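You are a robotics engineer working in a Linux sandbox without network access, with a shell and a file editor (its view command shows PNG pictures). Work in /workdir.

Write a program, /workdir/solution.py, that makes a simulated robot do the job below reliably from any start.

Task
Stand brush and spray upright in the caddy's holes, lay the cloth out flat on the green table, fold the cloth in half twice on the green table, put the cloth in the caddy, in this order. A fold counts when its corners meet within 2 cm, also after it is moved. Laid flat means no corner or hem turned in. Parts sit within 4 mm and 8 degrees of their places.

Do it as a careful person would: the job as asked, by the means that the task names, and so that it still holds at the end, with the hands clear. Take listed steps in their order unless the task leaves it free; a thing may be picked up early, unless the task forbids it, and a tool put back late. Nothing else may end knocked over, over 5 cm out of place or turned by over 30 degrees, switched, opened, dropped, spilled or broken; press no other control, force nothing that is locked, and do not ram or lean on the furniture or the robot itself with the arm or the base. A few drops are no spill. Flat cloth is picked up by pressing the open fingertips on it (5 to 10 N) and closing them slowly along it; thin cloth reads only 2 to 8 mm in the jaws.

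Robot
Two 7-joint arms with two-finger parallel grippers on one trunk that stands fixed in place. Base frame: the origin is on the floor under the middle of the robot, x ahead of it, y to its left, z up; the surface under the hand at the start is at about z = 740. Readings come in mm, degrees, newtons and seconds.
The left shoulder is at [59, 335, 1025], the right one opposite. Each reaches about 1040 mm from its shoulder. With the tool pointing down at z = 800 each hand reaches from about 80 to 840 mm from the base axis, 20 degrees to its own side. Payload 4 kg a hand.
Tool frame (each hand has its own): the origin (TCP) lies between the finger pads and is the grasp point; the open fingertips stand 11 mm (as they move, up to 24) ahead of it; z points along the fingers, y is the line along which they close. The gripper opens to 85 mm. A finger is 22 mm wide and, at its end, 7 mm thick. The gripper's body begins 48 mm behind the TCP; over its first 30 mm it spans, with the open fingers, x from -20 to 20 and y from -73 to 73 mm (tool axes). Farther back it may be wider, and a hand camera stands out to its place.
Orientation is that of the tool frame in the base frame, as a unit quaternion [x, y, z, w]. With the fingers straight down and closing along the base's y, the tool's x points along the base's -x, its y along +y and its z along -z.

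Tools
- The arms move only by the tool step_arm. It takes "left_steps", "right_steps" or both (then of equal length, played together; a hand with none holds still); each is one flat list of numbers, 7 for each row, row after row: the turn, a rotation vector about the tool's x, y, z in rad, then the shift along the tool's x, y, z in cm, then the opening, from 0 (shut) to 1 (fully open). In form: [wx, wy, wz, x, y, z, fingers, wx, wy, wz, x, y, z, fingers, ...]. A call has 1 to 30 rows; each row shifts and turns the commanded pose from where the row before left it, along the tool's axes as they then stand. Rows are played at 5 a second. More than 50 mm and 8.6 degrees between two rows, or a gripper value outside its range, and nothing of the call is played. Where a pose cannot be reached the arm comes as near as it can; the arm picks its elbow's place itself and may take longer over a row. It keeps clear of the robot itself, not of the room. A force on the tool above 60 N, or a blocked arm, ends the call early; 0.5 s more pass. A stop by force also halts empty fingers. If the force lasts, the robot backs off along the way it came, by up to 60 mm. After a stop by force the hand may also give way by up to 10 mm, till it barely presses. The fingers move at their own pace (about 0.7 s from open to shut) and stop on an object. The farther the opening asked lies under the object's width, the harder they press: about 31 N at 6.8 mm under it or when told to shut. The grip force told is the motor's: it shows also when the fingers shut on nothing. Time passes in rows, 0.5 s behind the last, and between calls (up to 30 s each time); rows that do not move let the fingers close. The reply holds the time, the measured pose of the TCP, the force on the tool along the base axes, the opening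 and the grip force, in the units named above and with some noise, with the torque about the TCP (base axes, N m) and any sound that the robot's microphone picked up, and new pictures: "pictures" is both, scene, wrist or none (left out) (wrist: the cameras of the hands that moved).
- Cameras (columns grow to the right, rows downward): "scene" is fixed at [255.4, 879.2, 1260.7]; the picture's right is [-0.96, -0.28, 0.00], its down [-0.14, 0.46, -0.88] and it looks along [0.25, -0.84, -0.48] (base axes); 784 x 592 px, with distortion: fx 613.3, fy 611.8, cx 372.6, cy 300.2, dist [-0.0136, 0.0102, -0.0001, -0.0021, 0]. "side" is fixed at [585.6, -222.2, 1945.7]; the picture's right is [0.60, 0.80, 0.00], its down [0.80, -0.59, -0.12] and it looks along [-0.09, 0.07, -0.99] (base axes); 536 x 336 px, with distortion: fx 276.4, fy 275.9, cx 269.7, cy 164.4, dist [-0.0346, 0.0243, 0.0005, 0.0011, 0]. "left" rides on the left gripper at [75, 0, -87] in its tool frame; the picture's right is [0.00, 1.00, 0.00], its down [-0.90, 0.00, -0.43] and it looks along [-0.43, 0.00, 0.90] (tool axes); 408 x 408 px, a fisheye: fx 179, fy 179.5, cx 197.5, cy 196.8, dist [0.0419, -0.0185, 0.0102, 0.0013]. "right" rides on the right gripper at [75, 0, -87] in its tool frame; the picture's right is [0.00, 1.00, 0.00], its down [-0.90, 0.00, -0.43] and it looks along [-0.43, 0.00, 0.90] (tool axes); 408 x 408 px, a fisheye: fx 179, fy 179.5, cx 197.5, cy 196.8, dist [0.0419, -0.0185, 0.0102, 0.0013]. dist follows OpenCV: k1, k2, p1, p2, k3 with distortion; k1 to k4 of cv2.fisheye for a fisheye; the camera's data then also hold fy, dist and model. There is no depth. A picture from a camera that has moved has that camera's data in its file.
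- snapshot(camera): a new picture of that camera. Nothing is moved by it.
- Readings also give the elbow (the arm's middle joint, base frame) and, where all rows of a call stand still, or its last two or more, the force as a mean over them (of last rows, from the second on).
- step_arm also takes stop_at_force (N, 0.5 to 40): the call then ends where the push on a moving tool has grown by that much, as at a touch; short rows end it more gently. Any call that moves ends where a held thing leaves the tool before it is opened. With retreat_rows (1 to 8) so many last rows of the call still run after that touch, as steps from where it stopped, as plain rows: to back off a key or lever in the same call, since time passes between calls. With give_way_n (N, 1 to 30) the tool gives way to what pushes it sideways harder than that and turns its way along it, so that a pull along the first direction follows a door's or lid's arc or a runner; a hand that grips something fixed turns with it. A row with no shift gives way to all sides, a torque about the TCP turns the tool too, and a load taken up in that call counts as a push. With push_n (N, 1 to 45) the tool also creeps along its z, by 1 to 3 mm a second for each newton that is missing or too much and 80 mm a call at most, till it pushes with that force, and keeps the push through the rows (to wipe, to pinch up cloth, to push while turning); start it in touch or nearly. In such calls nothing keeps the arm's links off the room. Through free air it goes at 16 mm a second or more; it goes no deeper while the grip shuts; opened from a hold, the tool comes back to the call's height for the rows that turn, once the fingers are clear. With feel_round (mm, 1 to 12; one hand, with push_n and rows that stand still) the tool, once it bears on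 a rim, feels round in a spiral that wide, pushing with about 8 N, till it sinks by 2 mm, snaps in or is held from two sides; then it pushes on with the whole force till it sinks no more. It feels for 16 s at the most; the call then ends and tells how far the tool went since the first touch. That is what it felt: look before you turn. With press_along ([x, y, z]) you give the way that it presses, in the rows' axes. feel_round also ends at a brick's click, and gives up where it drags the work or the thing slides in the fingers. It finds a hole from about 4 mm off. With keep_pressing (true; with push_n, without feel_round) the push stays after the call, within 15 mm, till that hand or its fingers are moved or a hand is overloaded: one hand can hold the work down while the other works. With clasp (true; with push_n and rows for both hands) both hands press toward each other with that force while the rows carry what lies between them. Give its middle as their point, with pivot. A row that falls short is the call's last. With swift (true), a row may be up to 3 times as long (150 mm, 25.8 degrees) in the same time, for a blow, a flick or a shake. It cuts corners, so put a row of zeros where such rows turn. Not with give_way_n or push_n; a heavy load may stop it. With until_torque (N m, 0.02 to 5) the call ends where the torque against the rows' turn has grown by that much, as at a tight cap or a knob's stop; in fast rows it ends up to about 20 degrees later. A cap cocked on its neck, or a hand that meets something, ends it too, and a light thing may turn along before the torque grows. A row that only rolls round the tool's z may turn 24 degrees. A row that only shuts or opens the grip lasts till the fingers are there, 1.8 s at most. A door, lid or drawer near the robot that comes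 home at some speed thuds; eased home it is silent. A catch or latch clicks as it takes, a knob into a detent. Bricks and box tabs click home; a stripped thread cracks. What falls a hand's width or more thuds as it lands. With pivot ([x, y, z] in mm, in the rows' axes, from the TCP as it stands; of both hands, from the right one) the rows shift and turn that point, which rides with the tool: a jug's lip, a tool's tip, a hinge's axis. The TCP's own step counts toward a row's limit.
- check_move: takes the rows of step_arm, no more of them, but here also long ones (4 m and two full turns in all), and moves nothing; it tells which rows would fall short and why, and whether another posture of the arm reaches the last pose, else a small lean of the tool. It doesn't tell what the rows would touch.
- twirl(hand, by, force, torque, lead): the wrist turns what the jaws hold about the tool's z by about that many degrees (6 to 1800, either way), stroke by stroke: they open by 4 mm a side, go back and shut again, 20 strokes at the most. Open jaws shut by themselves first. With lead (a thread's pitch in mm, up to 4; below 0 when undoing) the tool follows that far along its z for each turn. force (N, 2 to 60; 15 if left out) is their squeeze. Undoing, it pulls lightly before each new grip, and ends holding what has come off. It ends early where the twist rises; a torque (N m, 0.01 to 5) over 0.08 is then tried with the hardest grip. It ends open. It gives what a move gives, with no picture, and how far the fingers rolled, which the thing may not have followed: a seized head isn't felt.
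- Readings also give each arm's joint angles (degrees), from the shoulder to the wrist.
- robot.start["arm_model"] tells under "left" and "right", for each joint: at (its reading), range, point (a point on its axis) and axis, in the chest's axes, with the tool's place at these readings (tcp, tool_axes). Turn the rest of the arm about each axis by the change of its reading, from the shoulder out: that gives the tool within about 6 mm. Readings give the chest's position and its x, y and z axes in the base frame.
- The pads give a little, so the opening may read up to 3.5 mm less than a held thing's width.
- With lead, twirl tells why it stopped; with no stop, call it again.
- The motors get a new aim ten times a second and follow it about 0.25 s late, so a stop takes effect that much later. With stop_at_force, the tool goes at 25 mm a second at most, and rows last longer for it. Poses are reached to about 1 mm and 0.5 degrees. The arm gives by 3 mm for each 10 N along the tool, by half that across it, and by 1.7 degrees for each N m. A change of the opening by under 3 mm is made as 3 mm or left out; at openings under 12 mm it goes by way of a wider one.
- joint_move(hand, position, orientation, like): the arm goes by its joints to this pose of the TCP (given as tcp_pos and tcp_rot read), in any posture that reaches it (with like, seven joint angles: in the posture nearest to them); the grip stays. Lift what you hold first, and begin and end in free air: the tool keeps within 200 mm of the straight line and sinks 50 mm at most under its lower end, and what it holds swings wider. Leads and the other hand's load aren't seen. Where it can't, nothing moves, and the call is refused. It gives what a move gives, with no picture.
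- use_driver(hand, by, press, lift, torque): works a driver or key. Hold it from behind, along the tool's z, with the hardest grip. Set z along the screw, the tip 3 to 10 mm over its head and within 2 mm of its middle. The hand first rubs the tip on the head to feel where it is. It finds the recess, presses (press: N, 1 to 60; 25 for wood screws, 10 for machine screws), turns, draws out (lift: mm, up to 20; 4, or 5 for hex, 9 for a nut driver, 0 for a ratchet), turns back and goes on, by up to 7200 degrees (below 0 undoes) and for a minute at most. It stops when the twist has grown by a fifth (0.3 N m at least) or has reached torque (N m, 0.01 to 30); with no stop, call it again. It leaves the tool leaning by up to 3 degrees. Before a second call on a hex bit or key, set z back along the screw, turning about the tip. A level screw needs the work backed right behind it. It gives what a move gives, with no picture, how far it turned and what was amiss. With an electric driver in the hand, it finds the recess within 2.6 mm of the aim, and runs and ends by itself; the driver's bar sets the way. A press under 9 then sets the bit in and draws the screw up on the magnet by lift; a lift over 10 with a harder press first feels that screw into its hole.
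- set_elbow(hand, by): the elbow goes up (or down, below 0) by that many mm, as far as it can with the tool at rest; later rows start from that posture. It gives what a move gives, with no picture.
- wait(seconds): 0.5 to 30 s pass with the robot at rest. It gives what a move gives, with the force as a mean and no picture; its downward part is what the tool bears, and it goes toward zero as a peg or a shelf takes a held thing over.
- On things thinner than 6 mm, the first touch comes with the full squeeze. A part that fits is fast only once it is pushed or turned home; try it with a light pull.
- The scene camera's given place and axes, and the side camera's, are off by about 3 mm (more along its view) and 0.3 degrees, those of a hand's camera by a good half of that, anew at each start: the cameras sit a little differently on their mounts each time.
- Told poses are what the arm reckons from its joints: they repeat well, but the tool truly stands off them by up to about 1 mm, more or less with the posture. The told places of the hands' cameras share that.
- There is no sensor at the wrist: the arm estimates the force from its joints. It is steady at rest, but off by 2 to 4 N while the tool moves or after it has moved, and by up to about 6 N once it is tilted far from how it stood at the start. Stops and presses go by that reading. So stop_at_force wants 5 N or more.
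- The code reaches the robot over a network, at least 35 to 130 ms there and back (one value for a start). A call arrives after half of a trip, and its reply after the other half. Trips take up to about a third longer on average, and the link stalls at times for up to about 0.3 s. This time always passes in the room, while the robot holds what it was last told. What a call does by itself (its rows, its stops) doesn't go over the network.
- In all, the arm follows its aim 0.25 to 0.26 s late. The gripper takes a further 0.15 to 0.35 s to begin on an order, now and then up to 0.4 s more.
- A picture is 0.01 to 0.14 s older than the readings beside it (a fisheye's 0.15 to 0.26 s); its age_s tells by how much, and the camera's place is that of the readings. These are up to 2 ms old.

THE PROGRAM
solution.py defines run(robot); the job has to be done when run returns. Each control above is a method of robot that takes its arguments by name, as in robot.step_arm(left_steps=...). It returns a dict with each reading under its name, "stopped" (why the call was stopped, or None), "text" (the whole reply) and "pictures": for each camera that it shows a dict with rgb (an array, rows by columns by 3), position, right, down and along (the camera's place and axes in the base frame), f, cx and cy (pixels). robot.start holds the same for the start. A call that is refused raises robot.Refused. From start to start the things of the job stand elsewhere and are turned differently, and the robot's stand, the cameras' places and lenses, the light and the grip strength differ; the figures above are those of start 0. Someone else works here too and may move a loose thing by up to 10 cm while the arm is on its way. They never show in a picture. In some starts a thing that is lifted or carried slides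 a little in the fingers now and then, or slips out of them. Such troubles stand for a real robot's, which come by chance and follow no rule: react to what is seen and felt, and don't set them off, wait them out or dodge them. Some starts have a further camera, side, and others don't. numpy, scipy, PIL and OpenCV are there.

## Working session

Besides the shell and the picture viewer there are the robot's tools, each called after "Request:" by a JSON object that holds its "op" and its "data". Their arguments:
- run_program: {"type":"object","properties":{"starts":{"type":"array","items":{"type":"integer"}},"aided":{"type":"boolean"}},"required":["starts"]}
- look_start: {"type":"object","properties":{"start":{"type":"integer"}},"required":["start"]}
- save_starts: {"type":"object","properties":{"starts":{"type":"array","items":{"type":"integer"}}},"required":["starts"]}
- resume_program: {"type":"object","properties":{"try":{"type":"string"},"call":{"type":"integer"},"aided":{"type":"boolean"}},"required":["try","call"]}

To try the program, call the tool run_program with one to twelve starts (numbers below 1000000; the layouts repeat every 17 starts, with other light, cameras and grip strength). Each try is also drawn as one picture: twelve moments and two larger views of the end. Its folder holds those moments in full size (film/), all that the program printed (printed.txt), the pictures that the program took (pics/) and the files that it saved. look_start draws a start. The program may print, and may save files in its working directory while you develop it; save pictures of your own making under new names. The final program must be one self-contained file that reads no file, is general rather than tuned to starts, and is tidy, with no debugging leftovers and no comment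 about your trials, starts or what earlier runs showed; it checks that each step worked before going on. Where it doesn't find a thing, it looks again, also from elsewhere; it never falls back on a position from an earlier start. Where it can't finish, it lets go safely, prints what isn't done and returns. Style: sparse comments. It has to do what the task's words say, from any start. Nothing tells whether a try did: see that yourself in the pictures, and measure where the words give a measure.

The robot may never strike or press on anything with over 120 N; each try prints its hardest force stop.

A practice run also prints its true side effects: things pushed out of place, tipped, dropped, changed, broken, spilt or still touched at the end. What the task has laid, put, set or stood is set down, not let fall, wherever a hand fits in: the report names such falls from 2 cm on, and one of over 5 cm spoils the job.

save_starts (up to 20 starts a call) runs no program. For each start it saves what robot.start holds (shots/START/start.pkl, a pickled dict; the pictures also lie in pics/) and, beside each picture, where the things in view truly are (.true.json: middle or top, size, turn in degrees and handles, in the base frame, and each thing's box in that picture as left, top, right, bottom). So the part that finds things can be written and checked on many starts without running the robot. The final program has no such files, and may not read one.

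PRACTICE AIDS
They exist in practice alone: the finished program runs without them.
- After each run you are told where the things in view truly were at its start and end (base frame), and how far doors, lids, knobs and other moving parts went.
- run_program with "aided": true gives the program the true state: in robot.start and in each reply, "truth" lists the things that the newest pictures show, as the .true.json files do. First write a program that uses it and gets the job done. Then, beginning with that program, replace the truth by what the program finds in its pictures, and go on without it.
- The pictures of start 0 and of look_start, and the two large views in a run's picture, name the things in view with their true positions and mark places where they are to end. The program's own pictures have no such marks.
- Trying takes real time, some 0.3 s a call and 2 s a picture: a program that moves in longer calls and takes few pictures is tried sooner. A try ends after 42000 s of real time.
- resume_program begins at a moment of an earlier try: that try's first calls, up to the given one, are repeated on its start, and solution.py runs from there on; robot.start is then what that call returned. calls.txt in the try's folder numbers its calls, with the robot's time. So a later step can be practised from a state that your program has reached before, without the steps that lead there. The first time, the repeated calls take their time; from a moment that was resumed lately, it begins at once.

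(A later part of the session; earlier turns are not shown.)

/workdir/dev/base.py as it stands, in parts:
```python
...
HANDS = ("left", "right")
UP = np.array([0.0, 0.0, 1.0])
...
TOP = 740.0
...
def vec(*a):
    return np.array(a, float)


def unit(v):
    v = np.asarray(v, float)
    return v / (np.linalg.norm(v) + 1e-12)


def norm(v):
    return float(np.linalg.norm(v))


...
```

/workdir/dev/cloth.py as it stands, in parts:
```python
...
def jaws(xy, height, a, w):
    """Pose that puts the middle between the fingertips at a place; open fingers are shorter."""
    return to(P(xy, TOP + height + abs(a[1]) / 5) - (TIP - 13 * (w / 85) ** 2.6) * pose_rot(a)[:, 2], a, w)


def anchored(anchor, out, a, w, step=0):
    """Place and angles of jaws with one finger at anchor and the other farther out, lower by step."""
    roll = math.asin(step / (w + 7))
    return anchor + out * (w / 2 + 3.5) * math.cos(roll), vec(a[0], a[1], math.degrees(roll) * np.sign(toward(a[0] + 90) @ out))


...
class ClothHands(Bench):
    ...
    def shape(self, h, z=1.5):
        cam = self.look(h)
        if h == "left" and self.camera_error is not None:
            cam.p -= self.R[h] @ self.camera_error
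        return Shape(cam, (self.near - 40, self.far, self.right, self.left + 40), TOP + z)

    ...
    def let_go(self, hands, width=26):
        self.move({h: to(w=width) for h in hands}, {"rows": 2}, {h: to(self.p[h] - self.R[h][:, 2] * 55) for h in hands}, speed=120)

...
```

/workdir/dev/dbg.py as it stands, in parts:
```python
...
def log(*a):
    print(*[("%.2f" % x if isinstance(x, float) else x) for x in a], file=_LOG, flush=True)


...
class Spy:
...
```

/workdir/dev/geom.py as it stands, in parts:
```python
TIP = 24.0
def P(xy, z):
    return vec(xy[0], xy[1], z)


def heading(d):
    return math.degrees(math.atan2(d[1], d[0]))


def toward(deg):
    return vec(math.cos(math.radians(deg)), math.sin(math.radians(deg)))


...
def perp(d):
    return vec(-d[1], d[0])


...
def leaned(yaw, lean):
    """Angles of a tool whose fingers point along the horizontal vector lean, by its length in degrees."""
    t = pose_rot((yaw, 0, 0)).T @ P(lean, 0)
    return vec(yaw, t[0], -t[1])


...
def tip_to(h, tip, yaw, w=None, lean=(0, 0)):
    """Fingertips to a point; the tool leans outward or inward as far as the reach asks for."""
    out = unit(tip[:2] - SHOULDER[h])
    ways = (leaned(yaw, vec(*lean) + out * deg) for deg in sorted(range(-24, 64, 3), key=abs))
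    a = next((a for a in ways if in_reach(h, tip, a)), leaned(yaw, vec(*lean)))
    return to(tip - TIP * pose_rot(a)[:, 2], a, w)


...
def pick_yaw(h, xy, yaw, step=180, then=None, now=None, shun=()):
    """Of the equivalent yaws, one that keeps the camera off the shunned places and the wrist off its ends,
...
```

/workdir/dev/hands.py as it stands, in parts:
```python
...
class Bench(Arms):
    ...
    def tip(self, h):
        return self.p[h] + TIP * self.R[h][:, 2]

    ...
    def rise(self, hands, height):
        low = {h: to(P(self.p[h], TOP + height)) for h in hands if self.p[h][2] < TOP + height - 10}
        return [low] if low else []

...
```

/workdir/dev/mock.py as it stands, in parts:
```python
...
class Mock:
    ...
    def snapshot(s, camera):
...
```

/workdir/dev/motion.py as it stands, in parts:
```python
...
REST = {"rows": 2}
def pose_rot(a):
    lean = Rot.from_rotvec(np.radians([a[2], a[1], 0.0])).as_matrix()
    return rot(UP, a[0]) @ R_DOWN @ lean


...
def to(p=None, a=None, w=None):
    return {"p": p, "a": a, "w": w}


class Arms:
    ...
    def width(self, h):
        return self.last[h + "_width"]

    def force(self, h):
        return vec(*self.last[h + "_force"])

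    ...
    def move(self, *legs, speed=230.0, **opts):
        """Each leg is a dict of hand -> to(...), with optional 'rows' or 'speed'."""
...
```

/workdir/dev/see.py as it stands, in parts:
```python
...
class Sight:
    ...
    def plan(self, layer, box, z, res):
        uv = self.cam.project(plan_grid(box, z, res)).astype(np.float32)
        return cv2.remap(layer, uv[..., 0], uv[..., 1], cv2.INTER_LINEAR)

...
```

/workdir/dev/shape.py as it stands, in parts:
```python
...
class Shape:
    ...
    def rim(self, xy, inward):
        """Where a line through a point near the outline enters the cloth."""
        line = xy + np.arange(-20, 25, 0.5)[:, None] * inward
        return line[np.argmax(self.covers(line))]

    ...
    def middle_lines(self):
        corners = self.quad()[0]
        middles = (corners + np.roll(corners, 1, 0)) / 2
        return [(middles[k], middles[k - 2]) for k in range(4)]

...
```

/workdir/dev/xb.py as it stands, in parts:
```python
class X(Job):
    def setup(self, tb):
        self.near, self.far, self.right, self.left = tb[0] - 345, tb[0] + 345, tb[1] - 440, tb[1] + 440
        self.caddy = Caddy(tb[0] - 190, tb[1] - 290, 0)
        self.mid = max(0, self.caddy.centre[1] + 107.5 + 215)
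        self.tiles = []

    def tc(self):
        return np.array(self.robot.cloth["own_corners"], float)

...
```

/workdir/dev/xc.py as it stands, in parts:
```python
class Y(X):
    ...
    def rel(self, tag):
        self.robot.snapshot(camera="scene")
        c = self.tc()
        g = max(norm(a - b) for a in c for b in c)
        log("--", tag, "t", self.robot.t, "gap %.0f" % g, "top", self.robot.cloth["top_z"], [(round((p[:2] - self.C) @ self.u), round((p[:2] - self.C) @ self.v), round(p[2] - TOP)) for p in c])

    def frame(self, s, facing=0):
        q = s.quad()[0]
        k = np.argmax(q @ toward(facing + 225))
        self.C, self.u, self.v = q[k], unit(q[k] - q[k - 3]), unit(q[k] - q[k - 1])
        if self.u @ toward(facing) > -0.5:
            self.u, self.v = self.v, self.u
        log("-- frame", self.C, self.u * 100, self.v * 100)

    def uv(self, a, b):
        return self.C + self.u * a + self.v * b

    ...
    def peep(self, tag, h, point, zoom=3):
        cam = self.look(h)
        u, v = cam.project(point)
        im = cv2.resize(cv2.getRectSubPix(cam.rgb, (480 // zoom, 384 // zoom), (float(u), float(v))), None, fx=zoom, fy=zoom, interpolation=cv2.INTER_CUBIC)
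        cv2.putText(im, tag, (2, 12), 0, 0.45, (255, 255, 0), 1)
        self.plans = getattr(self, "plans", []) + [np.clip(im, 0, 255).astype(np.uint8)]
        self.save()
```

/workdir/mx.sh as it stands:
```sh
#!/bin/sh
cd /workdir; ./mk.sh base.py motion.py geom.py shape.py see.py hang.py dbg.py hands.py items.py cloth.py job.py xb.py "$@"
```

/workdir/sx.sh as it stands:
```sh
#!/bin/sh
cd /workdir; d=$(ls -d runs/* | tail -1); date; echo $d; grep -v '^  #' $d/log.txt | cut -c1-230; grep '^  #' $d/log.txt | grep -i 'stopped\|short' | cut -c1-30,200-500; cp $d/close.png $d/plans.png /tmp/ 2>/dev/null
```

```bash
cd /workdir; python3 b3.py 031 | cut -c1-220 | head -150
```

```text
## 65 
 A0.20 03first#39 w7.3:33 04hang 05hang t341 06tent#66 w2.1:27 t233
 A0.79 st38 23,51,47|6,17,56 07wipe 47@-6
 A0.86 st22 16,27,17|11,16,31 08wipe 31@85
 A0.92 st6 15,19,12|11,7,11 09wipe 15@0
 A0.94 st5 7,12,11|10,7,10 camera [-0.2  2.4] true [-1.6  4.5]
 A0.93 st5 9,14,14|12,9,12 10wipe 14@0
 A0.94 st6 10,11,7|11,11,10 11halve#111 w2.3:27/2.9:26
 A0.48 st7 [141, 156, 310, 323] gaps[15, 16] 12quarter#123 w3.9:27/3.6:45 <qhung 39>
 A0.25 st9 [157, 159, 159, 166] gaps[6, 7, 13, 16, 17, 19] 13pat#136 <strok 18> <strok 19> <strok 18> <strok 18> JM
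 A0.25 st8 [154, 156, 157, 169] gaps[7, 8, 12, 15, 16, 18] NOTWHOLE 14first#167 w2.1:25 15hang 16hang 17hang 18hang
 A0.19 19end0#212 TROUBLE cap end real 3519.52 t 440.60 done 2
## 66 
 A0.17 03first#38 w2.8:15 04hang 05hang 06hang t335 07tent#73 weak 6.5:1 w3.5:4 !#79LOST
 A0.28 st37 [27, 164, 258, 329] NOTWHOLE 08first#86 w3.5:13 09hang t317 10tent#102 w2.5:13 t241
 A0.76 st23 15,43,44|62,22,45 B11 11wipe 44@10
 A0.76 st42 17,37,14|60,32,48 B8 12wipe 60@88
 A0.76 st43 16,39,21|58,29,47 B25 13relay1#128 weak 2.8:7 8.0:2 w2.5:16/3.2:3
 A0.82 st17 52,53,32|10,9,11 14wipe 52@-1
 A0.89 st18 6,23,29|13,9,15 15wipe 29@-3
 A0.93 st14 sk23 6,18,7|11,9,10 16wipe 18@-1
 A0.93 st16 sk25 7,18,5|7,9,16 17wipe 16@-88
 A0.94 st5 sk24 7,10,13|11,9,5 18wipe 13@-2
 A0.95 st4 sk22 9,8,5|10,8,4 camera [2.2 2.8] true [1.7 4.4]
 A0.94 st4 sk20 10,8,6|11,9,5 19halve#180 w2.5:15/2.5:20
 A0.49 st6 [151, 156, 310, 324] gaps[8, 11] 20quarter#192 w5.2:19/4.5:15 <qhung 27>
 A0.24 st4 [150, 153, 154, 157] gaps[4, 10, 12, 17, 25, 25] 21pat#205 <strok 25> <strok 24> <strok 24> <strok 25>
 A0.24 st5 [148, 152, 152, 156] gaps[3, 14, 14, 15, 24, 25] 22stow0#232 <swept 25> weak 6.8:8 w6.5:8 <shut 25> <hung 35>
 A0.24 st14 [146, 148, 152, 175] gaps[5, 13, 19, 21, 22, 23] 23end0#249 TROUBLE cap end real 3857.39 t 508.30 done 2
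## 67 
 A0.18 03first#37 weak 2.7:8 w2.7:21 04hang t303 05tent#54 weak 2.7:4 w2.0:21 t262
 A0.90 st10 14,20,23|8,16,17 06wipe 23@-6
 A0.95 st7 10,9,1|8,9,15 07wipe 15@84
 A0.96 st6 12,8,2|8,5,3 camera [0.2 2.6] true [-0.8  1.3]
 A0.95 st6 12,12,5|10,6,4 08halve#86 weak 2.7:8 2.7:3 w2.4:17/2.4:21
 A0.49 st5 [156, 156, 313, 320] gaps[6, 12] 09quarter#99 weak 4.8:5 w3.7:22/9.5:22
 A0.47 st3 [153, 153, 305, 311] gaps[6, 11] 10quarter#110 weak 4.4:4 w4.1:21/9.5:21
 A0.48 st2 [152, 153, 308, 310] gaps[6, 11] 11quarter#121 weak 4.4:5 w4.1:21/9.5:21 <qhung 77>
 A0.28 st38 [150, 155, 159, 174] gaps[10, 19] 12first#135 weak 2.4:8 w2.0:22 13hang t304 14tent#152 weak 2.7:2 w2.4:21 t245
 A0.37 st76 [67, 176, 244, 306] 15first#165 weak 2.7:7 w2.4:21 16hang t345 17tent#182 w3.1:21 t242
 A0.45 st12 [35, 275, 277, 393] 18end0#194 TROUBLE cap end real 3887.58 t 453.20 done 2
## 68 
 A0.22 st36 03first#36 weak 6.7:5 w5.2:23 04hang 05hang t322 06tent#63 w1.9:23 t236
 A0.65 st37 20,51,42|119,68,43 B7 07wipe 119@90
 A0.66 st41 23,48,38|113,62,42 B16 08wipe 113@91
 A0.67 st44 22,49,59|108,63,41 B19 09wipe 59@13
 A0.74 st22 15,18,18|109,60,20 B22 10wipe 60@-89
 A0.76 st15 14,9,19|110,59,17 B21 11wipe 19@19
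 A0.77 st16 10,5,17|110,61,16 B21 12wipe 16@92
 A0.80 st15 11,5,14|108,56,5 B23 13first#117 w2.2:23 14hang t370 15tent#133 w1.9:23 t269
 A0.86 st26 22,36,33|7,8,22 16wipe 33@-2
 A0.91 st24 sk30 23,16,4|10,7,19 17wipe 23@0
 A0.93 st15 10,12,6|8,9,12 18relay-1#159 w2.2:23/3.0:23
 A0.82 st10 42,56,51|0,3,1 19wipe 51@178
 A0.93 st8 33,17,3|1,4,3 20wipe 33@179
 A0.93 st7 29,18,3|3,3,4 21relay1#184 w2.2:23/3.0:23
 A0.91 st19 31,31,13|1,2,0 22end0#195 TROUBLE cap end real 3109.22 t 422.90 done 2
## 69 
 A0.14 03first#36 w4.9:21 04hang t306 05tent#53 w2.3:28 t256
 A0.89 st11 22,22,33|10,9,16 06wipe 33@-4
 A0.93 st5 13,10,12|13,10,9 07wipe 13@-4
 A0.93 st5 8,12,18|12,12,9 08wipe 18@-3
 A0.92 st7 sk23 9,13,16|14,12,8 09wipe 14@89
 A0.92 st7 sk23 9,12,18|14,12,9 10relay1#93 w2.3:28/5.5:18
 A0.78 st14 58,62,57|13,7,11 11wipe 57@4
 A0.92 st8 sk22 26,12,8|16,11,8 12wipe 26@2
 A0.94 st5 8,7,10|16,13,5 13wipe 16@-88
 A0.94 st4 8,9,12|9,11,8 camera [0.4 0.9] true [1.6 0.7]
 A0.93 st4 8,11,13|11,12,9 14wipe 13@4
 A0.94 st5 12,9,8|14,12,5 15halve#137 w2.3:28/2.3:28
 A0.48 st4 [154, 154, 306, 315] gaps[6, 7] 16quarter#149 w4.1:29/10.4:28
 A0.46 st4 [152, 153, 299, 299] gaps[5, 8] 17quarter#159 weak 6.1:4 5.5:3 w4.1:28/4.3:17 <qhung 37>
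 A0.25 st8 [155, 155, 157, 164] gaps[4, 7, 7, 14, 18, 20] 18pat#173 <strok 20> <strok 20> <strok 20> <strok 20>
 A0.24 st7 [152, 153, 157, 162] gaps[5, 10, 11, 12, 15, 20] 19stow1#200 <swept 20> weak 6.1:8 w5.2:28 <shut 21> <hung 35>
 A0.25 st8 [153, 154, 155, 165] gaps[5, 9, 12, 14, 16, 19] 20pat#217 <strok 20> <strok 20> <strok 20> <strok 22>
 A0.25 st5 [154, 156, 157, 163] gaps[5, 9, 13, 16, 16, 22] 21stow0#244 <swept 27> w1.7:28
 A0.25 st7 [154, 154, 156, 168] gaps[5, 9, 12, 24, 24, 29] 22stow0#256 <swept 31> w0.0:21
 A0.25 st4 [155, 155, 157, 170] gaps[5, 9, 13, 26, 27, 31] 23stow0#268 <swept 49> w0.0:23
 A0.27 st8 [154, 154, 155, 172] gaps[5, 9, 12, 45, 45, 50] 24stow0#280 <swept 53> w9.6:25 <shut 57> <hung 162> JM
 A0.24 st13 [123, 138, 168, 185] 25end0#298 TROUBLE cap end real 3792.44 t 538.30 done 2
## 70 
 A0.17 05first#70 w3.2:41 06hang 07hang t315 08tent#95 w2.0:41 t263
 A0.79 st30 20,53,74|54,4,9 B25 09wipe 74@3
 A0.94 st32 sk40 10,4,-2|53,8,4 B23 10relay1#114 weak 5.5:6 w2.0:42/2.3:42
 A0.86 st16 36,42,35|5,5,-2 11wipe 36@-4
 A0.92 st13 sk30 4,20,38|6,4,0 12wipe 38@-2
 A0.97 st4 7,5,3|6,5,2 camera [ 2.1 -1.3] true [1.5 0.1]
 A0.97 st4 8,5,5|8,5,4 13halve#145 w2.0:42/2.3:41
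 A0.50 st7 [152, 156, 316, 322] gaps[11, 14] 14quarter#157 w3.2:41/3.2:42
 A0.48 st8 [154, 156, 303, 307] gaps[9, 15] 15quarter#167 w6.7:11/8.7:37
 A0.45 st11 [154, 155, 278, 299] gaps[13, 18] 16end0#177 TROUBLE cap end real 2773.28 t 402.90 done 2
## 71 
 A0.22 st38 03first#36 weak 6.1:5 w3.5:43 04hang 05hang t368 06tent#67 w0.0:35 07hang t373 08tent#84 w1.6:44 t227
 A0.86 st23 45,29,33|7,5,43 B13 09wipe 45@6
 A0.87 st24 40,27,34|3,6,37 B13 10wipe 34@0
 A0.90 st11 40,27,7|1,9,18 B17 11wipe 27@4
 A0.90 st15 37,25,22|1,10,8 B17 12wipe 37@6
 A0.90 st14 34,26,25|3,8,5 B17 13wipe 25@5
 A0.90 st9 36,26,5|3,8,15 B15 14wipe 15@-88
 A0.91 st12 33,26,19|1,6,7 B15 15wipe 19@4
 A0.91 st9 37,25,3|4,6,9 B15 16first#145 w2.4:43 17hang t355 18tent#161 19hang t330 20tent#173 21hang t318 22tent#185 23hang t324 24tent#197
 A0.51 st27 [117, 239, 263, 412] 25end0#201 TROUBLE cap end real 3578.11 t 432.80 done 2
## 72 
 A0.18 04first#56 w4.8:36 05hang 06hang t365 07tent#84 w2.9:17 t249
 A0.85 st18 34,41,35|2,4,26 08wipe 35@0
 A0.88 st19 31,28,18|5,6,17 09wipe 31@1
 A0.92 st16 4,25,19|3,8,14 10wipe 19@0
 A0.92 st11 6,24,24|4,6,9 11wipe 24@2
 A0.93 st8 4,15,21|4,7,11 12wipe 15@2
 A0.93 st8 3,14,22|4,7,11 13relay-1#131 weak 3.6:7 w2.3:10/2.9:31
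 A0.83 st7 50,52,43|8,5,6 14wipe 50@-177
 A0.92 st5 4,21,36|2,5,7 15wipe 36@-178
 A0.92 st6 5,22,33|3,4,7 16relay1#157 weak 2.9:8 w2.3:26/8.5:36
 A0.84 st11 28,46,78|2,1,-2 17relay-1#169 w2.9:14/2.9:13
 A0.85 st12 54,42,39|6,3,-1 18wipe 54@-178
 A0.94 st8 sk26 7,11,33|5,3,2 19wipe 33@-177
 A0.97 st4 7,9,8|5,2,1 camera [0.6 0.7] true [0.3 0.1]
 A0.96 st5 8,9,8|6,4,2 20halve#199 w2.0:37/2.3:36
 A0.49 st3 [153, 155, 316, 321] gaps[9, 11] 21quarter#211 w3.6:36/4.0:36 <qhung 43> JM
 A0.25 st2 [156, 157, 158, 163] gaps[4, 7, 12, 15, 16, 17] 22pat#226 <strok 17> <strok 17> <strok 17> <strok 19>
 A0.25 st6 [153, 155, 157, 162] gaps[5, 7, 12, 17, 18, 19] 23stow0#253 <swept 21> w7.2:29 <shut 24> <hung 55>
 A0.26 st4 [156, 157, 162, 164] gaps[10, 14, 15, 17, 25, 26] 24pat#269 <strok 28> <strok 18> <strok 22> <strok 22>
 A0.26 st4 [157, 159, 160, 165] gaps[13, 13, 14, 16, 20, 22] 25stow1#296 <swept 36> w8.5:34 <shut 38> <hung 71>
 A0.19 26end0#312 TROUBLE cap end real 4180.41 t 619.60 done 2
## 73 
 A0.20 03first#38 w4.8:21 04hang t302 05tent#55 w2.4:27 t211
 A0.81 st28 39,30,21|9,17,66 06wipe 66@-87
 A0.83 st20 18,24,22|13,18,70 07relay-1#74 w9.2:27/2.4:17
 A0.78 st21 54,49,60|1,8,56 B12 08wipe 60@172
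 A0.88 st25 30,26,0|1,8,58 B15 09wipe 58@-89
 A0.89 st22 17,23,9|2,8,56 B19 10wipe 47@46
 A0.82 st26 19,34,22|7,30,88 B40 11relay1#106 weak 2.7:8 w2.4:27/2.4:21
 A0.92 st8 16,16,25|12,9,0 B8 12wipe 25@-1
 A0.94 st6 13,11,8|12,7,-1 13wipe 13@-2
 A0.96 st5 5,8,8|9,7,3 camera [-1.5 -0.1] true [-2.3  1.8]
 A0.95 st5 5,9,10|11,9,5 14halve#137 w2.4:27/2.4:17
 A0.48 st5 [148, 155, 311, 316] gaps[7, 22] 15quarter#149 weak 4.4:8 w4.1:18/4.1:27 <qhung 35>
 A0.25 st9 [150, 157, 158, 164] gaps[10, 12, 18, 21, 22, 32] 16pat#163 <strok 33> <strok 49> <strok 49> <strok 49>
 A0.25 st10 [146, 154, 155, 155] gaps[8, 11, 18, 45, 45, 49] NOTWHOLE 17first#192 w2.4:12 18hang t306 19tent#208 w2.4:17 t238
 A0.69 st13 25,24,16|110,75,42 20end0#220 TROUBLE cap end real 3554.78 t 441.50 done 2
## 74 
 A0.15 03first#38 weak 3.9:7 w3.1:22 04hang 05hang 06hang 07hang t394 08tent#83 weak 3.1:7 w2.3:21 t252
 A0.77 st14 28,43,35|55,35,16 09wipe 55@-91
 A0.79 st14 25,37,36|49,33,16 10wipe 36@5
 A0.81 st15 20,32,28|46,31,13 11wipe 46@-92
 A0.80 st19 18,36,33|49,30,15 12wipe 36@1
 A0.79 st21 17,34,35|51,35,18 13wipe 17@-1
 A0.81 st14 7,31,34|53,35,11 14relay1#131 weak 2.7:7 3.5:4 w2.3:21/2.7:21
 A0.84 st11 33,41,58|11,4,11 15wipe 58@0
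 A0.94 st6 22,10,2|14,8,7 16wipe 22@0
```

```bash
cd /workdir; cat b4.py; python3 b4.py 028 030 031; cat b5.py; python3 b5.py 028 030 031
```

```text
import sys,re,glob,json,numpy as np
np.set_printoptions(linewidth=200)
def notes(f):
    out=[]
    for l in open(f):
        if l.startswith('=='):
            m=re.search(r'true (\[\[.*\]\])',l)
            if m: out.append([l.split()[2],np.array(json.loads(m.group(1)),float),[]])
        elif l.strip().startswith('pinched') and out: out[-1][2].append(l.split()[1:])
    return out
for f in sorted(g for r in sys.argv[1:] for g in glob.glob(f'/workdir/runs/{r}_start*/log.txt')):
    N=notes(f); k=f.split('/')[-2]
    for i,(t,c,w) in enumerate(N):
        if t=='halve': H=c
        if t=='quarter' and i+1<len(N) and N[i+1][0]!='quarter':
            top=set(np.argsort(H[:,0])[:2]); left=set(np.argsort(-c[:,1])[:2])
            # quarter: the left hand holds the far end; left half ends up facing ... 
            Q=N[i+1][1]
            ids={('o' if j in top else 'i')+('L' if j in left else 'R'):j for j in range(4)}
            if len(ids)<4: continue
            dl=c[ids['oL']]-c[ids['iL']]; dr=c[ids['oR']]-c[ids['iR']]
            m=Q.mean(0)
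            s=' '.join('%s(%3d,%3d,%2d)'%(n,-(Q[ids[n]]-m)[0],-(Q[ids[n]]-m)[1],Q[ids[n]][2]-740) for n in ('oL','iL','iR','oR'))
            g=max(np.linalg.norm(Q[a]-Q[b]) for a in range(4) for b in range(4))
            print(k,'half: L(u%3d v%3d) R(u%3d v%3d) len o%d i%d'%(dl[1],-dl[0],-dr[1],-dr[0],np.linalg.norm(c[ids['oL']]-c[ids['oR']]),np.linalg.norm(c[ids['iL']]-c[ids['iR']])),'|',s,'gap %d'%g,w[-1] if w else '')
030_start60 half: L(u  3 v  4) R(u -4 v  4) len o316 i317 | oL(  1,  5, 7) iL(  3,  0, 7) iR(  6, -7, 7) oR(-11,  2, 2) gap 21 ['4.50', '3.90']
030_start63 half: L(u -6 v -2) R(u  7 v  4) len o315 i314 | oL(-16, 26, 6) iL( 19,-26, 1) iR( 14,-24, 1) oR(-17, 24, 1) gap 62 ['3.50', '8.80']
031_start65 half: L(u-12 v  9) R(u 15 v -2) len o317 i314 | oL( -7,  6, 6) iL(  9, -3, 4) iR(  3, -6, 1) oR( -5,  3, 1) gap 18 ['3.9:27', '3.6:45']
031_start66 half: L(u  7 v  2) R(u-10 v  4) len o313 i316 | oL(  1,  4, 3) iL(  6, -6, 3) iR(  7, -3, 1) oR(-15,  5, 2) gap 25 ['5.2:19', '4.5:15']
031_start67 half: L(u  6 v  0) R(u-10 v -3) len o303 i307 | oL(-15, 34, 1) iL( 24,-42, 5) iR( 24,-33, 1) oR(-33, 41, 1) gap 101 ['4.1:21', '9.5:21']
031_start69 half: L(u -5 v  1) R(u  3 v  2) len o301 i303 | oL( -6,  4, 7) iL(  9, -7,10) iR(  0,  1, 4) oR( -3,  2, 1) gap 19 ['4.1:28', '4.3:17']
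031_start70 half: L(u  1 v  7) R(u-11 v 10) len o296 i306 | oL( 14,-137, 5) iL(  2,-139, 1) iR(-15,144, 1) oR( -2,132, 1) gap 283 ['6.7:11', '8.7:37']
031_start72 half: L(u -9 v -3) R(u  5 v -5) len o313 i317 | oL( -8,  2,15) iL(  7,  0, 9) iR(  2, -1, 4) oR( -1, -1, 2) gap 17 ['3.6:36', '4.0:36']
031_start73 half: L(u-16 v  6) R(u  2 v  5) len o304 i318 | oL(-11,  4,19) iL( 13, -6, 2) iR(  2, -2, 3) oR( -3,  5, 3) gap 32 ['4.1:18', '4.1:27']
031_start74 half: L(u -2 v  6) R(u -4 v  4) len o312 i318 | oL(  3,  1, 2) iL(  7, -1, 2) iR(  2, -3, 1) oR(-14,  2, 1) gap 22 ['3.5:21', '4.3:21']
031_start75 half: L(u-12 v -6) R(u  3 v  0) len o300 i309 | oL( -8, -2,17) iL(  7,  0, 7) iR(  4, -1, 3) oR( -3,  4, 3) gap 19 ['4.0:33', '4.3:32']
031_start76 half: L(u  4 v  5) R(u -8 v  0) len o313 i317 | oL( -5, 13, 7) iL( 12,-11, 1) iR(  5, -3, 1) oR(-13,  1, 1) gap 31 ['4.0:21', '3.5:21']
import sys,re,glob,json,numpy as np
exec(open('b4.py').read().split("for f in sorted")[0])
for f in sorted(g for r in sys.argv[1:] for g in glob.glob(f'/workdir/runs/{r}_start*/log.txt')):
    N=notes(f); k=f.split('/')[-2]
    for i,(t,H,w) in enumerate(N[:-1]):
        if t!='halve' or N[i+1][0]=='halve': continue
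        c=N[i+1][1]
        o=np.argsort(H[:,0]); near=sorted(o[:2],key=lambda j:-H[j,1]); far=sorted(o[2:],key=lambda j:-H[j,1])
        nL,nR,fL,fR=*near,*far
        dl=c[nL]-c[fL]; dr=c[nR]-c[fR]
        sk=np.linalg.norm(H[nL]-H[fR])-np.linalg.norm(H[nR]-H[fL])
        ang=lambda a,b:np.degrees(np.arctan2((a-b)[0],(a-b)[1]))
        print(k,'nL',nL,'nR',nR,'par',nL%2,'skew %4d'%sk,'hem ang n%5.1f f%5.1f'%(ang(H[nL],H[nR]),ang(H[fL],H[fR])),'| top-bottom y: L%4d R%4d  mean %5.1f | v L%3d R%3d z'%(dl[1],dr[1],(dl[1]+dr[1])/2,-dl[0],-dr[0]),(c[[nL,nR,fL,fR],2]-740).astype(int),w[-1] if w else '')
030_start58 nL 3 nR 2 par 1 skew    3 hem ang n  4.1 f  2.8 | top-bottom y: L  20 R  22  mean  21.0 | v L304 R311 z [1 1 1 2] 
030_start58 nL 3 nR 2 par 1 skew    0 hem ang n  8.0 f  6.7 | top-bottom y: L  42 R  38  mean  40.0 | v L306 R314 z [1 1 1 2] 
030_start58 nL 3 nR 2 par 1 skew    8 hem ang n  6.1 f  5.4 | top-bottom y: L  40 R  35  mean  37.5 | v L308 R312 z [1 1 1 2] 
030_start58 nL 3 nR 2 par 1 skew    7 hem ang n  6.0 f  5.6 | top-bottom y: L  39 R  34  mean  36.5 | v L308 R311 z [1 1 1 2] 
030_start58 nL 3 nR 2 par 1 skew    9 hem ang n  5.3 f  5.2 | top-bottom y: L  36 R  34  mean  35.0 | v L309 R310 z [1 1 1 2] 
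030_start59 nL 2 nR 1 par 0 skew    5 hem ang n -4.4 f -3.9 | top-bottom y: L   6 R   2  mean   4.0 | v L  4 R  7 z [2 9 1 2] ['2.20', '3.30']
030_start60 nL 0 nR 1 par 0 skew   -1 hem ang n  9.7 f 11.9 | top-bottom y: L   3 R   4  mean   3.5 | v L  4 R  4 z [4 2 2 1] ['2.70', '2.40']
030_start61 nL 0 nR 3 par 0 skew    8 hem ang n  1.1 f  1.5 | top-bottom y: L   5 R   4  mean   4.5 | v L  7 R  2 z [8 4 2 1] ['2.70', '2.40']
030_start63 nL 3 nR 2 par 1 skew  -14 hem ang n  6.5 f  4.3 | top-bottom y: L  -6 R  -7  mean  -6.5 | v L -2 R  4 z [7 1 3 1] ['2.40', '2.40']
031_start65 nL 3 nR 0 par 1 skew  -14 hem ang n  1.7 f  2.4 | top-bottom y: L -12 R -15  mean -13.5 | v L  9 R -2 z [8 1 3 1] ['2.3:27', '2.9:26']
031_start66 nL 2 nR 3 par 0 skew   16 hem ang n  0.6 f  0.4 | top-bottom y: L   7 R  10  mean   8.5 | v L  2 R  4 z [4 2 1 1] ['2.5:15', '2.5:20']
031_start67 nL 2 nR 1 par 0 skew   14 hem ang n  2.2 f  4.6 | top-bottom y: L   6 R  11  mean   8.5 | v L  0 R -2 z [2 7 1 4] ['2.4:17', '2.4:21']
031_start69 nL 1 nR 0 par 1 skew  -10 hem ang n -2.8 f -2.0 | top-bottom y: L  -6 R  -4  mean  -5.0 | v L  1 R  2 z [4 7 3 1] ['2.3:28', '2.3:28']
031_start70 nL 2 nR 3 par 0 skew   11 hem ang n  1.9 f  2.9 | top-bottom y: L   8 R  10  mean   9.0 | v L  5 R 10 z [6 1 1 1] ['2.0:42', '2.3:41']
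031_start72 nL 3 nR 2 par 1 skew   -9 hem ang n -0.2 f  0.5 | top-bottom y: L  -9 R  -5  mean  -7.0 | v L -3 R -5 z [12  7  7  1] ['2.0:37', '2.3:36']
031_start73 nL 1 nR 2 par 1 skew  -14 hem ang n  4.0 f  2.3 | top-bottom y: L -16 R  -2  mean  -9.0 | v L  6 R  5 z [15  7  1  2] ['2.4:27', '2.4:17']
031_start74 nL 3 nR 0 par 1 skew    9 hem ang n -1.7 f -1.3 | top-bottom y: L  -2 R   4  mean   1.0 | v L  6 R  4 z [1 4 3 1] ['2.3:21', '2.3:21']
031_start75 nL 3 nR 2 par 1 skew   -5 hem ang n -2.8 f -4.2 | top-bottom y: L -12 R  -2  mean  -7.0 | v L -6 R  0 z [13  2  1  1] ['2.5:22', '2.5:33']
031_start76 nL 0 nR 1 par 0 skew   19 hem ang n -2.4 f -0.7 | top-bottom y: L   4 R   8  mean   6.0 | v L  5 R  0 z [5 3 2 1] ['2.4:20', '2.4:20']
```

```bash
cd /workdir; cat >> dev/xc.py <<'EOF'

    def gather(self, h, anchor, out, widths, step=3.5, push=7, yaw=None, lift=30):
        yaw = pick_yaw(h, anchor, heading(out) + 90, now=self.a[h][0]) if yaw is None else yaw
        steps = np.broadcast_to(step, len(widths))
        spots = [anchored(anchor, out, vec(yaw, 0, 0), w, st) for w, st in zip(widths, steps)]
        at = lambda z: {h: jaws(spots[0][0], z, spots[0][1], widths[0])}
        self.move(*self.rise([h], 45), at(45), at(24), {**at(8), "speed": 100})
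        self.move({h: to(), "rows": 5}, push_n=push)
        poses = [jaws(xy, 0, a, w) for (xy, a), w in zip(spots, widths)]
        off = self.p[h] - poses[0]["p"]
        log("-- off", off, "F", self.force(h))
        self.move(*[{h: to(t["p"] + off, t["a"], w)} for t, w in zip(poses, [*widths[1:], widths[-1]])], push_n=push)
EOF
cat > dev/x10.py <<'EOF'


def run(robot):
    robot = Spy(robot)
    j = Y(robot)
    j.setup((535, -40))
    s = j.shape("left", 6)
    j.frame(s)
    j.rel("start")
    h = "right"
    pts = s.c[np.linalg.norm(s.c - j.C, axis=1) < 50]
    U, V = ((pts - j.C) @ j.u).max(), ((pts - j.C) @ j.v).max()
    log("-- box", U, V)
    a = leaned(270, toward(270) * 62)
    j.move({"left": to(P(j.C + vec(20, 230), TOP + 200), (270, 0, 0))}, {"left": to(P(j.C + vec(20, 200), TOP + 125), a, 85)}, REST)
    spot = P(j.uv(-20, -10), TOP + 5)
    w0 = 52
    j.gather(h, j.uv(U + 4 + 3.5 - w0 - 7, V - 16), j.u, np.linspace(w0, w0 - 28, 8))
    j.rel("gathered")
    j.peep("gathered", h, spot); j.peep("gathered", "left", spot)
    j.move({h: to(j.p[h] + P(j.u * 4, 1), w=w0 - 20)}, {h: to(j.p[h] + P(j.u * 4, 35))}, REST, speed=80)
    j.rel("lifted")
    j.peep("lifted", h, spot); j.peep("lifted", "left", spot)
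    j.move({h: to(), "rows": 8})
    j.rel("later")
EOF
./mx.sh xc.py x10.py; ls runs | tail -5
```

```text
ok
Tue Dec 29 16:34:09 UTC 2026
031_start74
031_start75
031_start76
032_start76
033_start76
```

Request:
{"op": "resume_program", "data": {"try": "031_start76", "call": 120, "aided": true}}

```text
start 76: the program ran to its end; ended at 279 s after 15 calls; force stops 0; side effects: none; picture: runs/034_start76/film.png
truly, at the start (base frame, mm): dusting brush middle [641.0, -310.0, 797.0], turned 104.0 degrees; screen spray middle [573.0, -242.0, 796.0], turned 64.0 degrees; cloth middle [437.0, 295.0, 757.0], its own corners [[518.0, 209.0, 742.0], [454.0, 243.0, 741.0], [328.0, 385.0, 741.0], [485.0, 253.0, 759.0]], 22% lying open; green table top [535.0, -40.0, 740.0], turned -90.0 degrees; caddy top [345.0, -330.0, 744.0], turned -90.0 degrees; spam tile middle [500.0, -798.0, 811.0], turned -90.0 degrees; fake review tile middle [425.0, -829.0, 789.0], turned -90.0 degrees; complaint tile middle [500.0, -860.0, 811.0], turned -90.0 degrees; spam tile middle [425.0, -891.0, 789.0], turned -90.0 degrees; fake review tile middle [500.0, -922.0, 811.0], turned -90.0 degrees; complaint tile middle [425.0, -953.0, 789.0], turned -90.0 degrees; spam tile middle [500.0, -984.0, 811.0], turned -90.0 degrees; caddy middle [370.0, -330.0, 757.0], turned -90.0 degrees; leaflet middle [714.0, -885.0, 873.0], turned -90.0 degrees
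truly, at the end (base frame, mm): dusting brush middle [478.0, -291.0, 801.0], turned 103.0 degrees; screen spray middle [477.0, -370.0, 800.0], turned 78.0 degrees; cloth middle [311.0, 18.0, 745.0], its own corners [[244.0, -69.0, 747.0], [249.0, -59.0, 741.0], [233.0, -52.0, 741.0], [226.0, -45.0, 741.0]], 27% lying open; green table top [535.0, -40.0, 740.0], turned -90.0 degrees; caddy middle [370.0, -330.0, 757.0], turned -90.0 degrees
```

```bash
cd /workdir; ./sx.sh; grep '^  #' runs/034_start76/log.txt | cut -c1-200
```

```text
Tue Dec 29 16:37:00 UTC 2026
runs/034_start76
-- frame [231.2 -64. ] [-100.    -2.3] [ -3.4 -99.9]
-- start t 0 gap 31 top 761.00 [(-9, 0, 7), (-17, -13, 1), (2, -17, 1), (9, -25, 1)]
-- box 4.58 -0.47
-- off [ 1.5 -0.   3. ] F [-1.2  0.5  6.9]
-- gathered t 273.40 gap 39 top 771.00 [(-25, 1, 28), (-24, -9, 6), (-23, -19, 1), (-23, -27, 1)]
-- lifted t 275.70 gap 31 top 759.00 [(-13, 5, 7), (-18, -6, 1), (-2, -12, 1), (5, -19, 1)]
-- later t 278.40 gap 31 top 759.00 [(-13, 5, 7), (-18, -6, 1), (-2, -12, 1), (5, -19, 1)]
  #3 t=266.7  | l [251.1, 152.at the shoulder); short by 8.0 mm and 6.0 degrees)
  #3 t=266.7  | l [251.1, 152.6, 905.4] F[0.3, 0.2, 0.3] w85.1 g0.0 j[40, 3, 32, 145, -50, 40, -56] left hand out of reach, approached as far as the arm can: row 17 (row 17: joint 4 at its end (1 is a
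  #4 t=269.6  | r [248.9, -47.4, 768.1] F[0.0, 1.0, 0.1] w52.0 g0.1 j[60, 34, 2, 128, 7, 17, 26]
  #5 t=271.2 {'push_n': 7} | r [249.5, -47.2, 763.3] F[-1.2, 0.5, 6.9] w52.5 g1.2 j[60, 34, 2, 128, 7, 16, 26]
  #6 t=273.4 {'push_n': 7} | r [262.1, -46.8, 766.1] F[-1.4, 1.6, 4.9] w24.3 g0.6 j[64, 34, 6, 129, 8, 14, 24]
  #10 t=275.7  | r [258.5, -47.3, 799.2] F[-0.2, 0.2, 0.0] w32.3 g0.0 j[64, 28, 6, 128, 8, 20, 25]
  #14 t=278.4  | r [258.5, -47.5, 799.0] F[0.0, 0.3, 0.2] w32.3 g0.0 j[64, 28, 6, 128, 8, 20, 24]
```

View /workdir/runs/034_start76/plans.png

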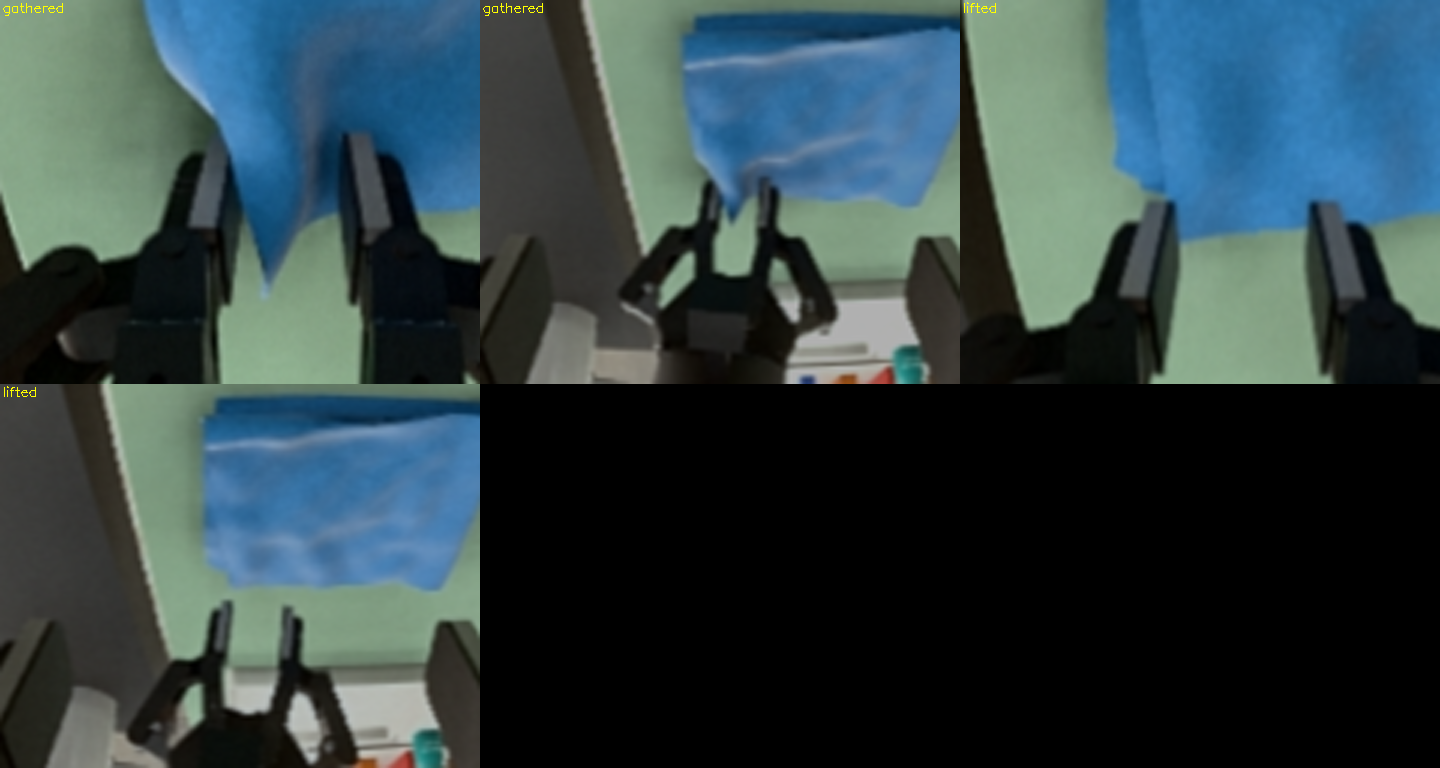

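```bash
cd /workdir; cat > dev/x11.py <<'EOF'


def run(robot):
    robot = Spy(robot)
    j = Y(robot)
    j.setup((535, -40))
    s = j.shape("left", 6)
    j.frame(s)
    j.rel("start")
    rel = np.stack([(s.c - j.C) @ j.u, (s.c - j.C) @ j.v], -1)
    band = rel[(rel[:, 1] > -34) & (rel[:, 1] < -6)]
    U, B = band[:, 0].max(), band[:, 0].min()
    log("-- band", U, B)
    yaws = {"right": heading(j.u) % 360 - 90, "left": heading(j.u) % 360 + 90}
    def at(ur, ul, z, v=-24):
        return {"right": tip_to("right", P(j.uv(ur + 7, v), TOP + z), yaws["right"], 0), "left": tip_to("left", P(j.uv(ul - 7, v), TOP + z), yaws["left"], 0)}
    j.move(at(U + 10, B - 5, 90), at(U + 10, B - 5, 24), {**at(U + 10, B - 5, 4), "speed": 100})
    j.move({h: to() for h in HANDS} | {"rows": 4}, push_n=5)
    log("-- tips", j.tip("right"), j.tip("left"))
    z = np.mean([j.tip(h)[2] for h in HANDS]) - TOP
    for depth in (10, 20, 30):
        j.move(at(U - depth, B, z), {"rows": 1}, push_n=5, speed=30)
        log("-- tips", (j.tip("right")[:2] - j.C) @ j.u - 7, (j.tip("left")[:2] - j.C) @ j.u + 7, j.tip("right")[2], j.tip("left")[2])
        j.rel("pushed %d" % depth)
        j.peep("pushed", "right", P(j.uv(-60, -24), TOP), 2)
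        j.move(at(U + 5, B, z), {"rows": 2}, push_n=5, speed=50)
        j.rel("back")
        j.peep("back", "right", P(j.uv(-60, -24), TOP), 2)
EOF
./mx.sh xc.py x11.py
```

```text
ok
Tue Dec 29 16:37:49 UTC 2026
```

Request:
{"op": "resume_program", "data": {"try": "031_start76", "call": 120, "aided": true}}

```text
start 76: the program ran to its end; ended at 281 s after 23 calls; force stops 0; side effects: sc cloth is still touched; picture: runs/035_start76/film.png
truly, at the start (base frame, mm): dusting brush middle [641.0, -310.0, 797.0], turned 104.0 degrees; screen spray middle [573.0, -242.0, 796.0], turned 64.0 degrees; cloth middle [437.0, 295.0, 757.0], its own corners [[518.0, 209.0, 742.0], [454.0, 243.0, 741.0], [328.0, 385.0, 741.0], [485.0, 253.0, 759.0]], 22% lying open; green table top [535.0, -40.0, 740.0], turned -90.0 degrees; caddy top [345.0, -330.0, 744.0], turned -90.0 degrees; spam tile middle [500.0, -798.0, 811.0], turned -90.0 degrees; fake review tile middle [425.0, -829.0, 789.0], turned -90.0 degrees; complaint tile middle [500.0, -860.0, 811.0], turned -90.0 degrees; spam tile middle [425.0, -891.0, 789.0], turned -90.0 degrees; fake review tile middle [500.0, -922.0, 811.0], turned -90.0 degrees; complaint tile middle [425.0, -953.0, 789.0], turned -90.0 degrees; spam tile middle [500.0, -984.0, 811.0], turned -90.0 degrees; caddy middle [370.0, -330.0, 757.0], turned -90.0 degrees; leaflet middle [714.0, -885.0, 873.0], turned -90.0 degrees
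truly, at the end (base frame, mm): dusting brush middle [478.0, -291.0, 801.0], turned 103.0 degrees; screen spray middle [477.0, -370.0, 800.0], turned 78.0 degrees; cloth middle [317.0, 22.0, 745.0], its own corners [[256.0, -62.0, 766.0], [255.0, -51.0, 742.0], [253.0, -48.0, 742.0], [251.0, -40.0, 741.0]], 27% lying open; green table top [535.0, -40.0, 740.0], turned -90.0 degrees; caddy top [345.0, -330.0, 744.0], turned -90.0 degrees; caddy middle [370.0, -330.0, 757.0], turned -90.0 degrees
```

```bash
cd /workdir; ./sx.sh
```

```text
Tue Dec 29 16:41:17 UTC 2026
runs/035_start76
-- frame [231.2 -64. ] [-100.    -2.1] [ -3.4 -99.9]
-- start t 0 gap 31 top 761.00 [(-9, 0, 7), (-17, -13, 1), (2, -17, 1), (9, -25, 1)]
-- band 4.61 -164.97
-- tips [211.2 -40.1 740. ] [410.  -36.6 739.5]
-- tips -3.79 -172.42 740.00 740.10
-- pushed 10 t 272.00 gap 33 top 762.00 [(-13, -1, 22), (-17, -14, 2), (-6, -17, 1), (-4, -25, 1)]
-- back t 273.80 gap 28 top 761.00 [(-11, 0, 15), (-17, -13, 1), (-1, -16, 1), (1, -21, 1)]
-- tips 0.41 -165.49 740.00 740.50
-- pushed 20 t 275.10 gap 29 top 761.00 [(-11, 0, 15), (-16, -13, 1), (-1, -17, 1), (0, -23, 1)]
-- back t 276.70 gap 30 top 761.00 [(-10, 0, 7), (-16, -14, 1), (2, -18, 1), (6, -25, 1)]
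-- tips -20.46 -176.88 740.00 739.70
-- pushed 30 t 279.00 gap 35 top 768.00 [(-26, -4, 25), (-24, -14, 2), (-22, -19, 1), (-20, -29, 1)]
-- back t 280.40 gap 34 top 767.00 [(-25, -3, 26), (-24, -13, 2), (-22, -17, 2), (-20, -25, 1)]
  #12 t=275.1 {'push_n': 5} | 38] the right forearm leant on something, up to 61 N hardest press of base, trunk or arm so far: 62 N stops so far: 1 stopped in row 3 (right hand): the arm was blocked (forearm on the other arm); the commanded pose is now the measured one
  #21 t=280.4 {'push_n': 5} | 36] the left forearm leant on something, up to 61 N hardest press of base, trunk or arm so far: 67 N stops so far: 2 stopped in row 3 (right hand): the arm was blocked (forearm on the other arm); the commanded pose is now the measured one
```

View /tmp/plans.png

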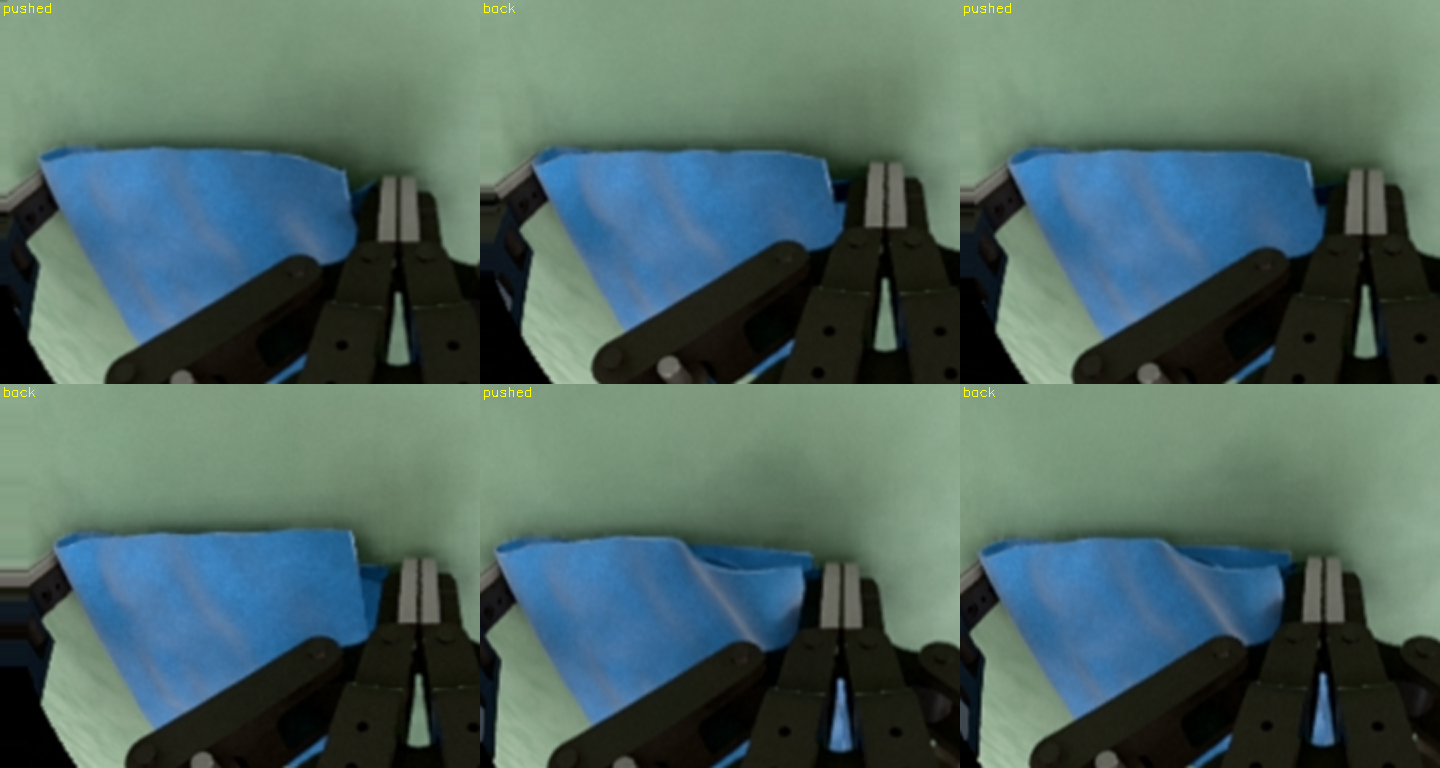

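```bash
cd /workdir; cat >> dev/xc.py <<'EOF'

    def shp(self, tag, facing=None):
        """corner offsets in the packet's own frame; u toward facing+180"""
        self.robot.snapshot(camera="scene")
        c = self.tc()
        m = c.mean(0)
        u = self.u if facing is None else toward(facing + 180)
        v = perp(u)
        log("--", tag, "t", self.robot.t, "gap %.0f" % max(norm(a - b) for a in c for b in c), "top", self.robot.cloth["top_z"], "at", m,
            [(round((p - m)[:2] @ u), round((p - m)[:2] @ v), round(p[2] - TOP)) for p in c])

    def film(self, tag, point, zoom=2):
        self.peep(tag, "scene", point, zoom)
EOF
cat > dev/x12.py <<'EOF'


def run(robot):
    robot = Spy(robot)
    j = Y(robot)
    j.setup((535, -40))
    s = j.shape("left", 6)
    j.frame(s)
    j.shp("start")
    h = "left"
    lead, back = max(s.middle_lines(), key=lambda ends: (ends[0] - ends[1])[1])
    d = unit(lead - back)
    lead = s.rim(lead, -d)
    hold, turn = lead - d * 50, 90 - heading(d)
    goal = vec(430, j.left + 28 - 50)
    at = lambda xy, z, yaw: {h: tip_to(h, P(xy, TOP + z), yaw, 0)}
    j.move({**at(hold, 100, 180 - turn), "right": to(vec(300, -560, TOP + 330), (90, 0, 0))}, at(hold, 30, 180 - turn), {**at(hold, 10, 180 - turn), "speed": 100})
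    j.move({h: to(), "rows": 3}, push_n=5)
    z = j.tip(h)[2] - TOP
    log("-- pressed", z)
    j.move(at(goal, z, 180), push_n=5, speed=100)
    j.move({h: to(j.p[h] + UP * 50)}, REST)
    j.shp("dragged", 0)
    spot = vec(430, j.left, TOP)
    j.film("dragged", spot)
    a = leaned(180, toward(270) * 62)
    def grip(y, z, w):
        return {h: to(vec(430, j.left + y, TOP + z) - (TIP - 13 * (w / 85) ** 2.6) * pose_rot(a)[:, 2], a, w)}
    j.move(grip(60, 70, 44), grip(50, 14, 44), {**grip(5, 0, 44), "speed": 100})
    j.peep("open", h, spot, 2)
    j.move(grip(5, 2, 20), grip(5, 3, 0), {"rows": 2})
    log("-- width", j.width(h), j.last[h + "_grasp_force"])
    j.peep("shut", h, spot, 2)
    j.shp("shut", 0)
    def over(xy, z, lean):
        return {h: tip_to(h, P(xy, TOP + z), 180, lean=toward(270) * lean)}
    j.move(over(vec(430, j.left - 12), 60, 45), over(vec(430, j.left - 70), 150, 25), over(vec(430, j.left - 120), 190, 20), speed=150)
    j.film("hung", j.tip(h) - UP * 60)
    j.shp("hung", 0)
    c = j.caddy
    j.move(over(c.at(0, -128), 185, 40), speed=200)
    j.move(*[over(c.at(0, y), z, lean) for y, z, lean in ((-126, 160, 40), (-88, 149, 38), (-40, 128, 36), (10, 90, 36), (52, 48, 38), (74, 20, 40))], speed=130)
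    j.film("laid", P(c.centre, TOP), 3)
    j.shp("laid", 0)
    j.let_go([h])
    j.shp("released", 0)
    s = j.plan("tray", c.centre, 10, "right")
EOF
./mx.sh xc.py x12.py
```

```text
ok
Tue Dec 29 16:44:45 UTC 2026
```

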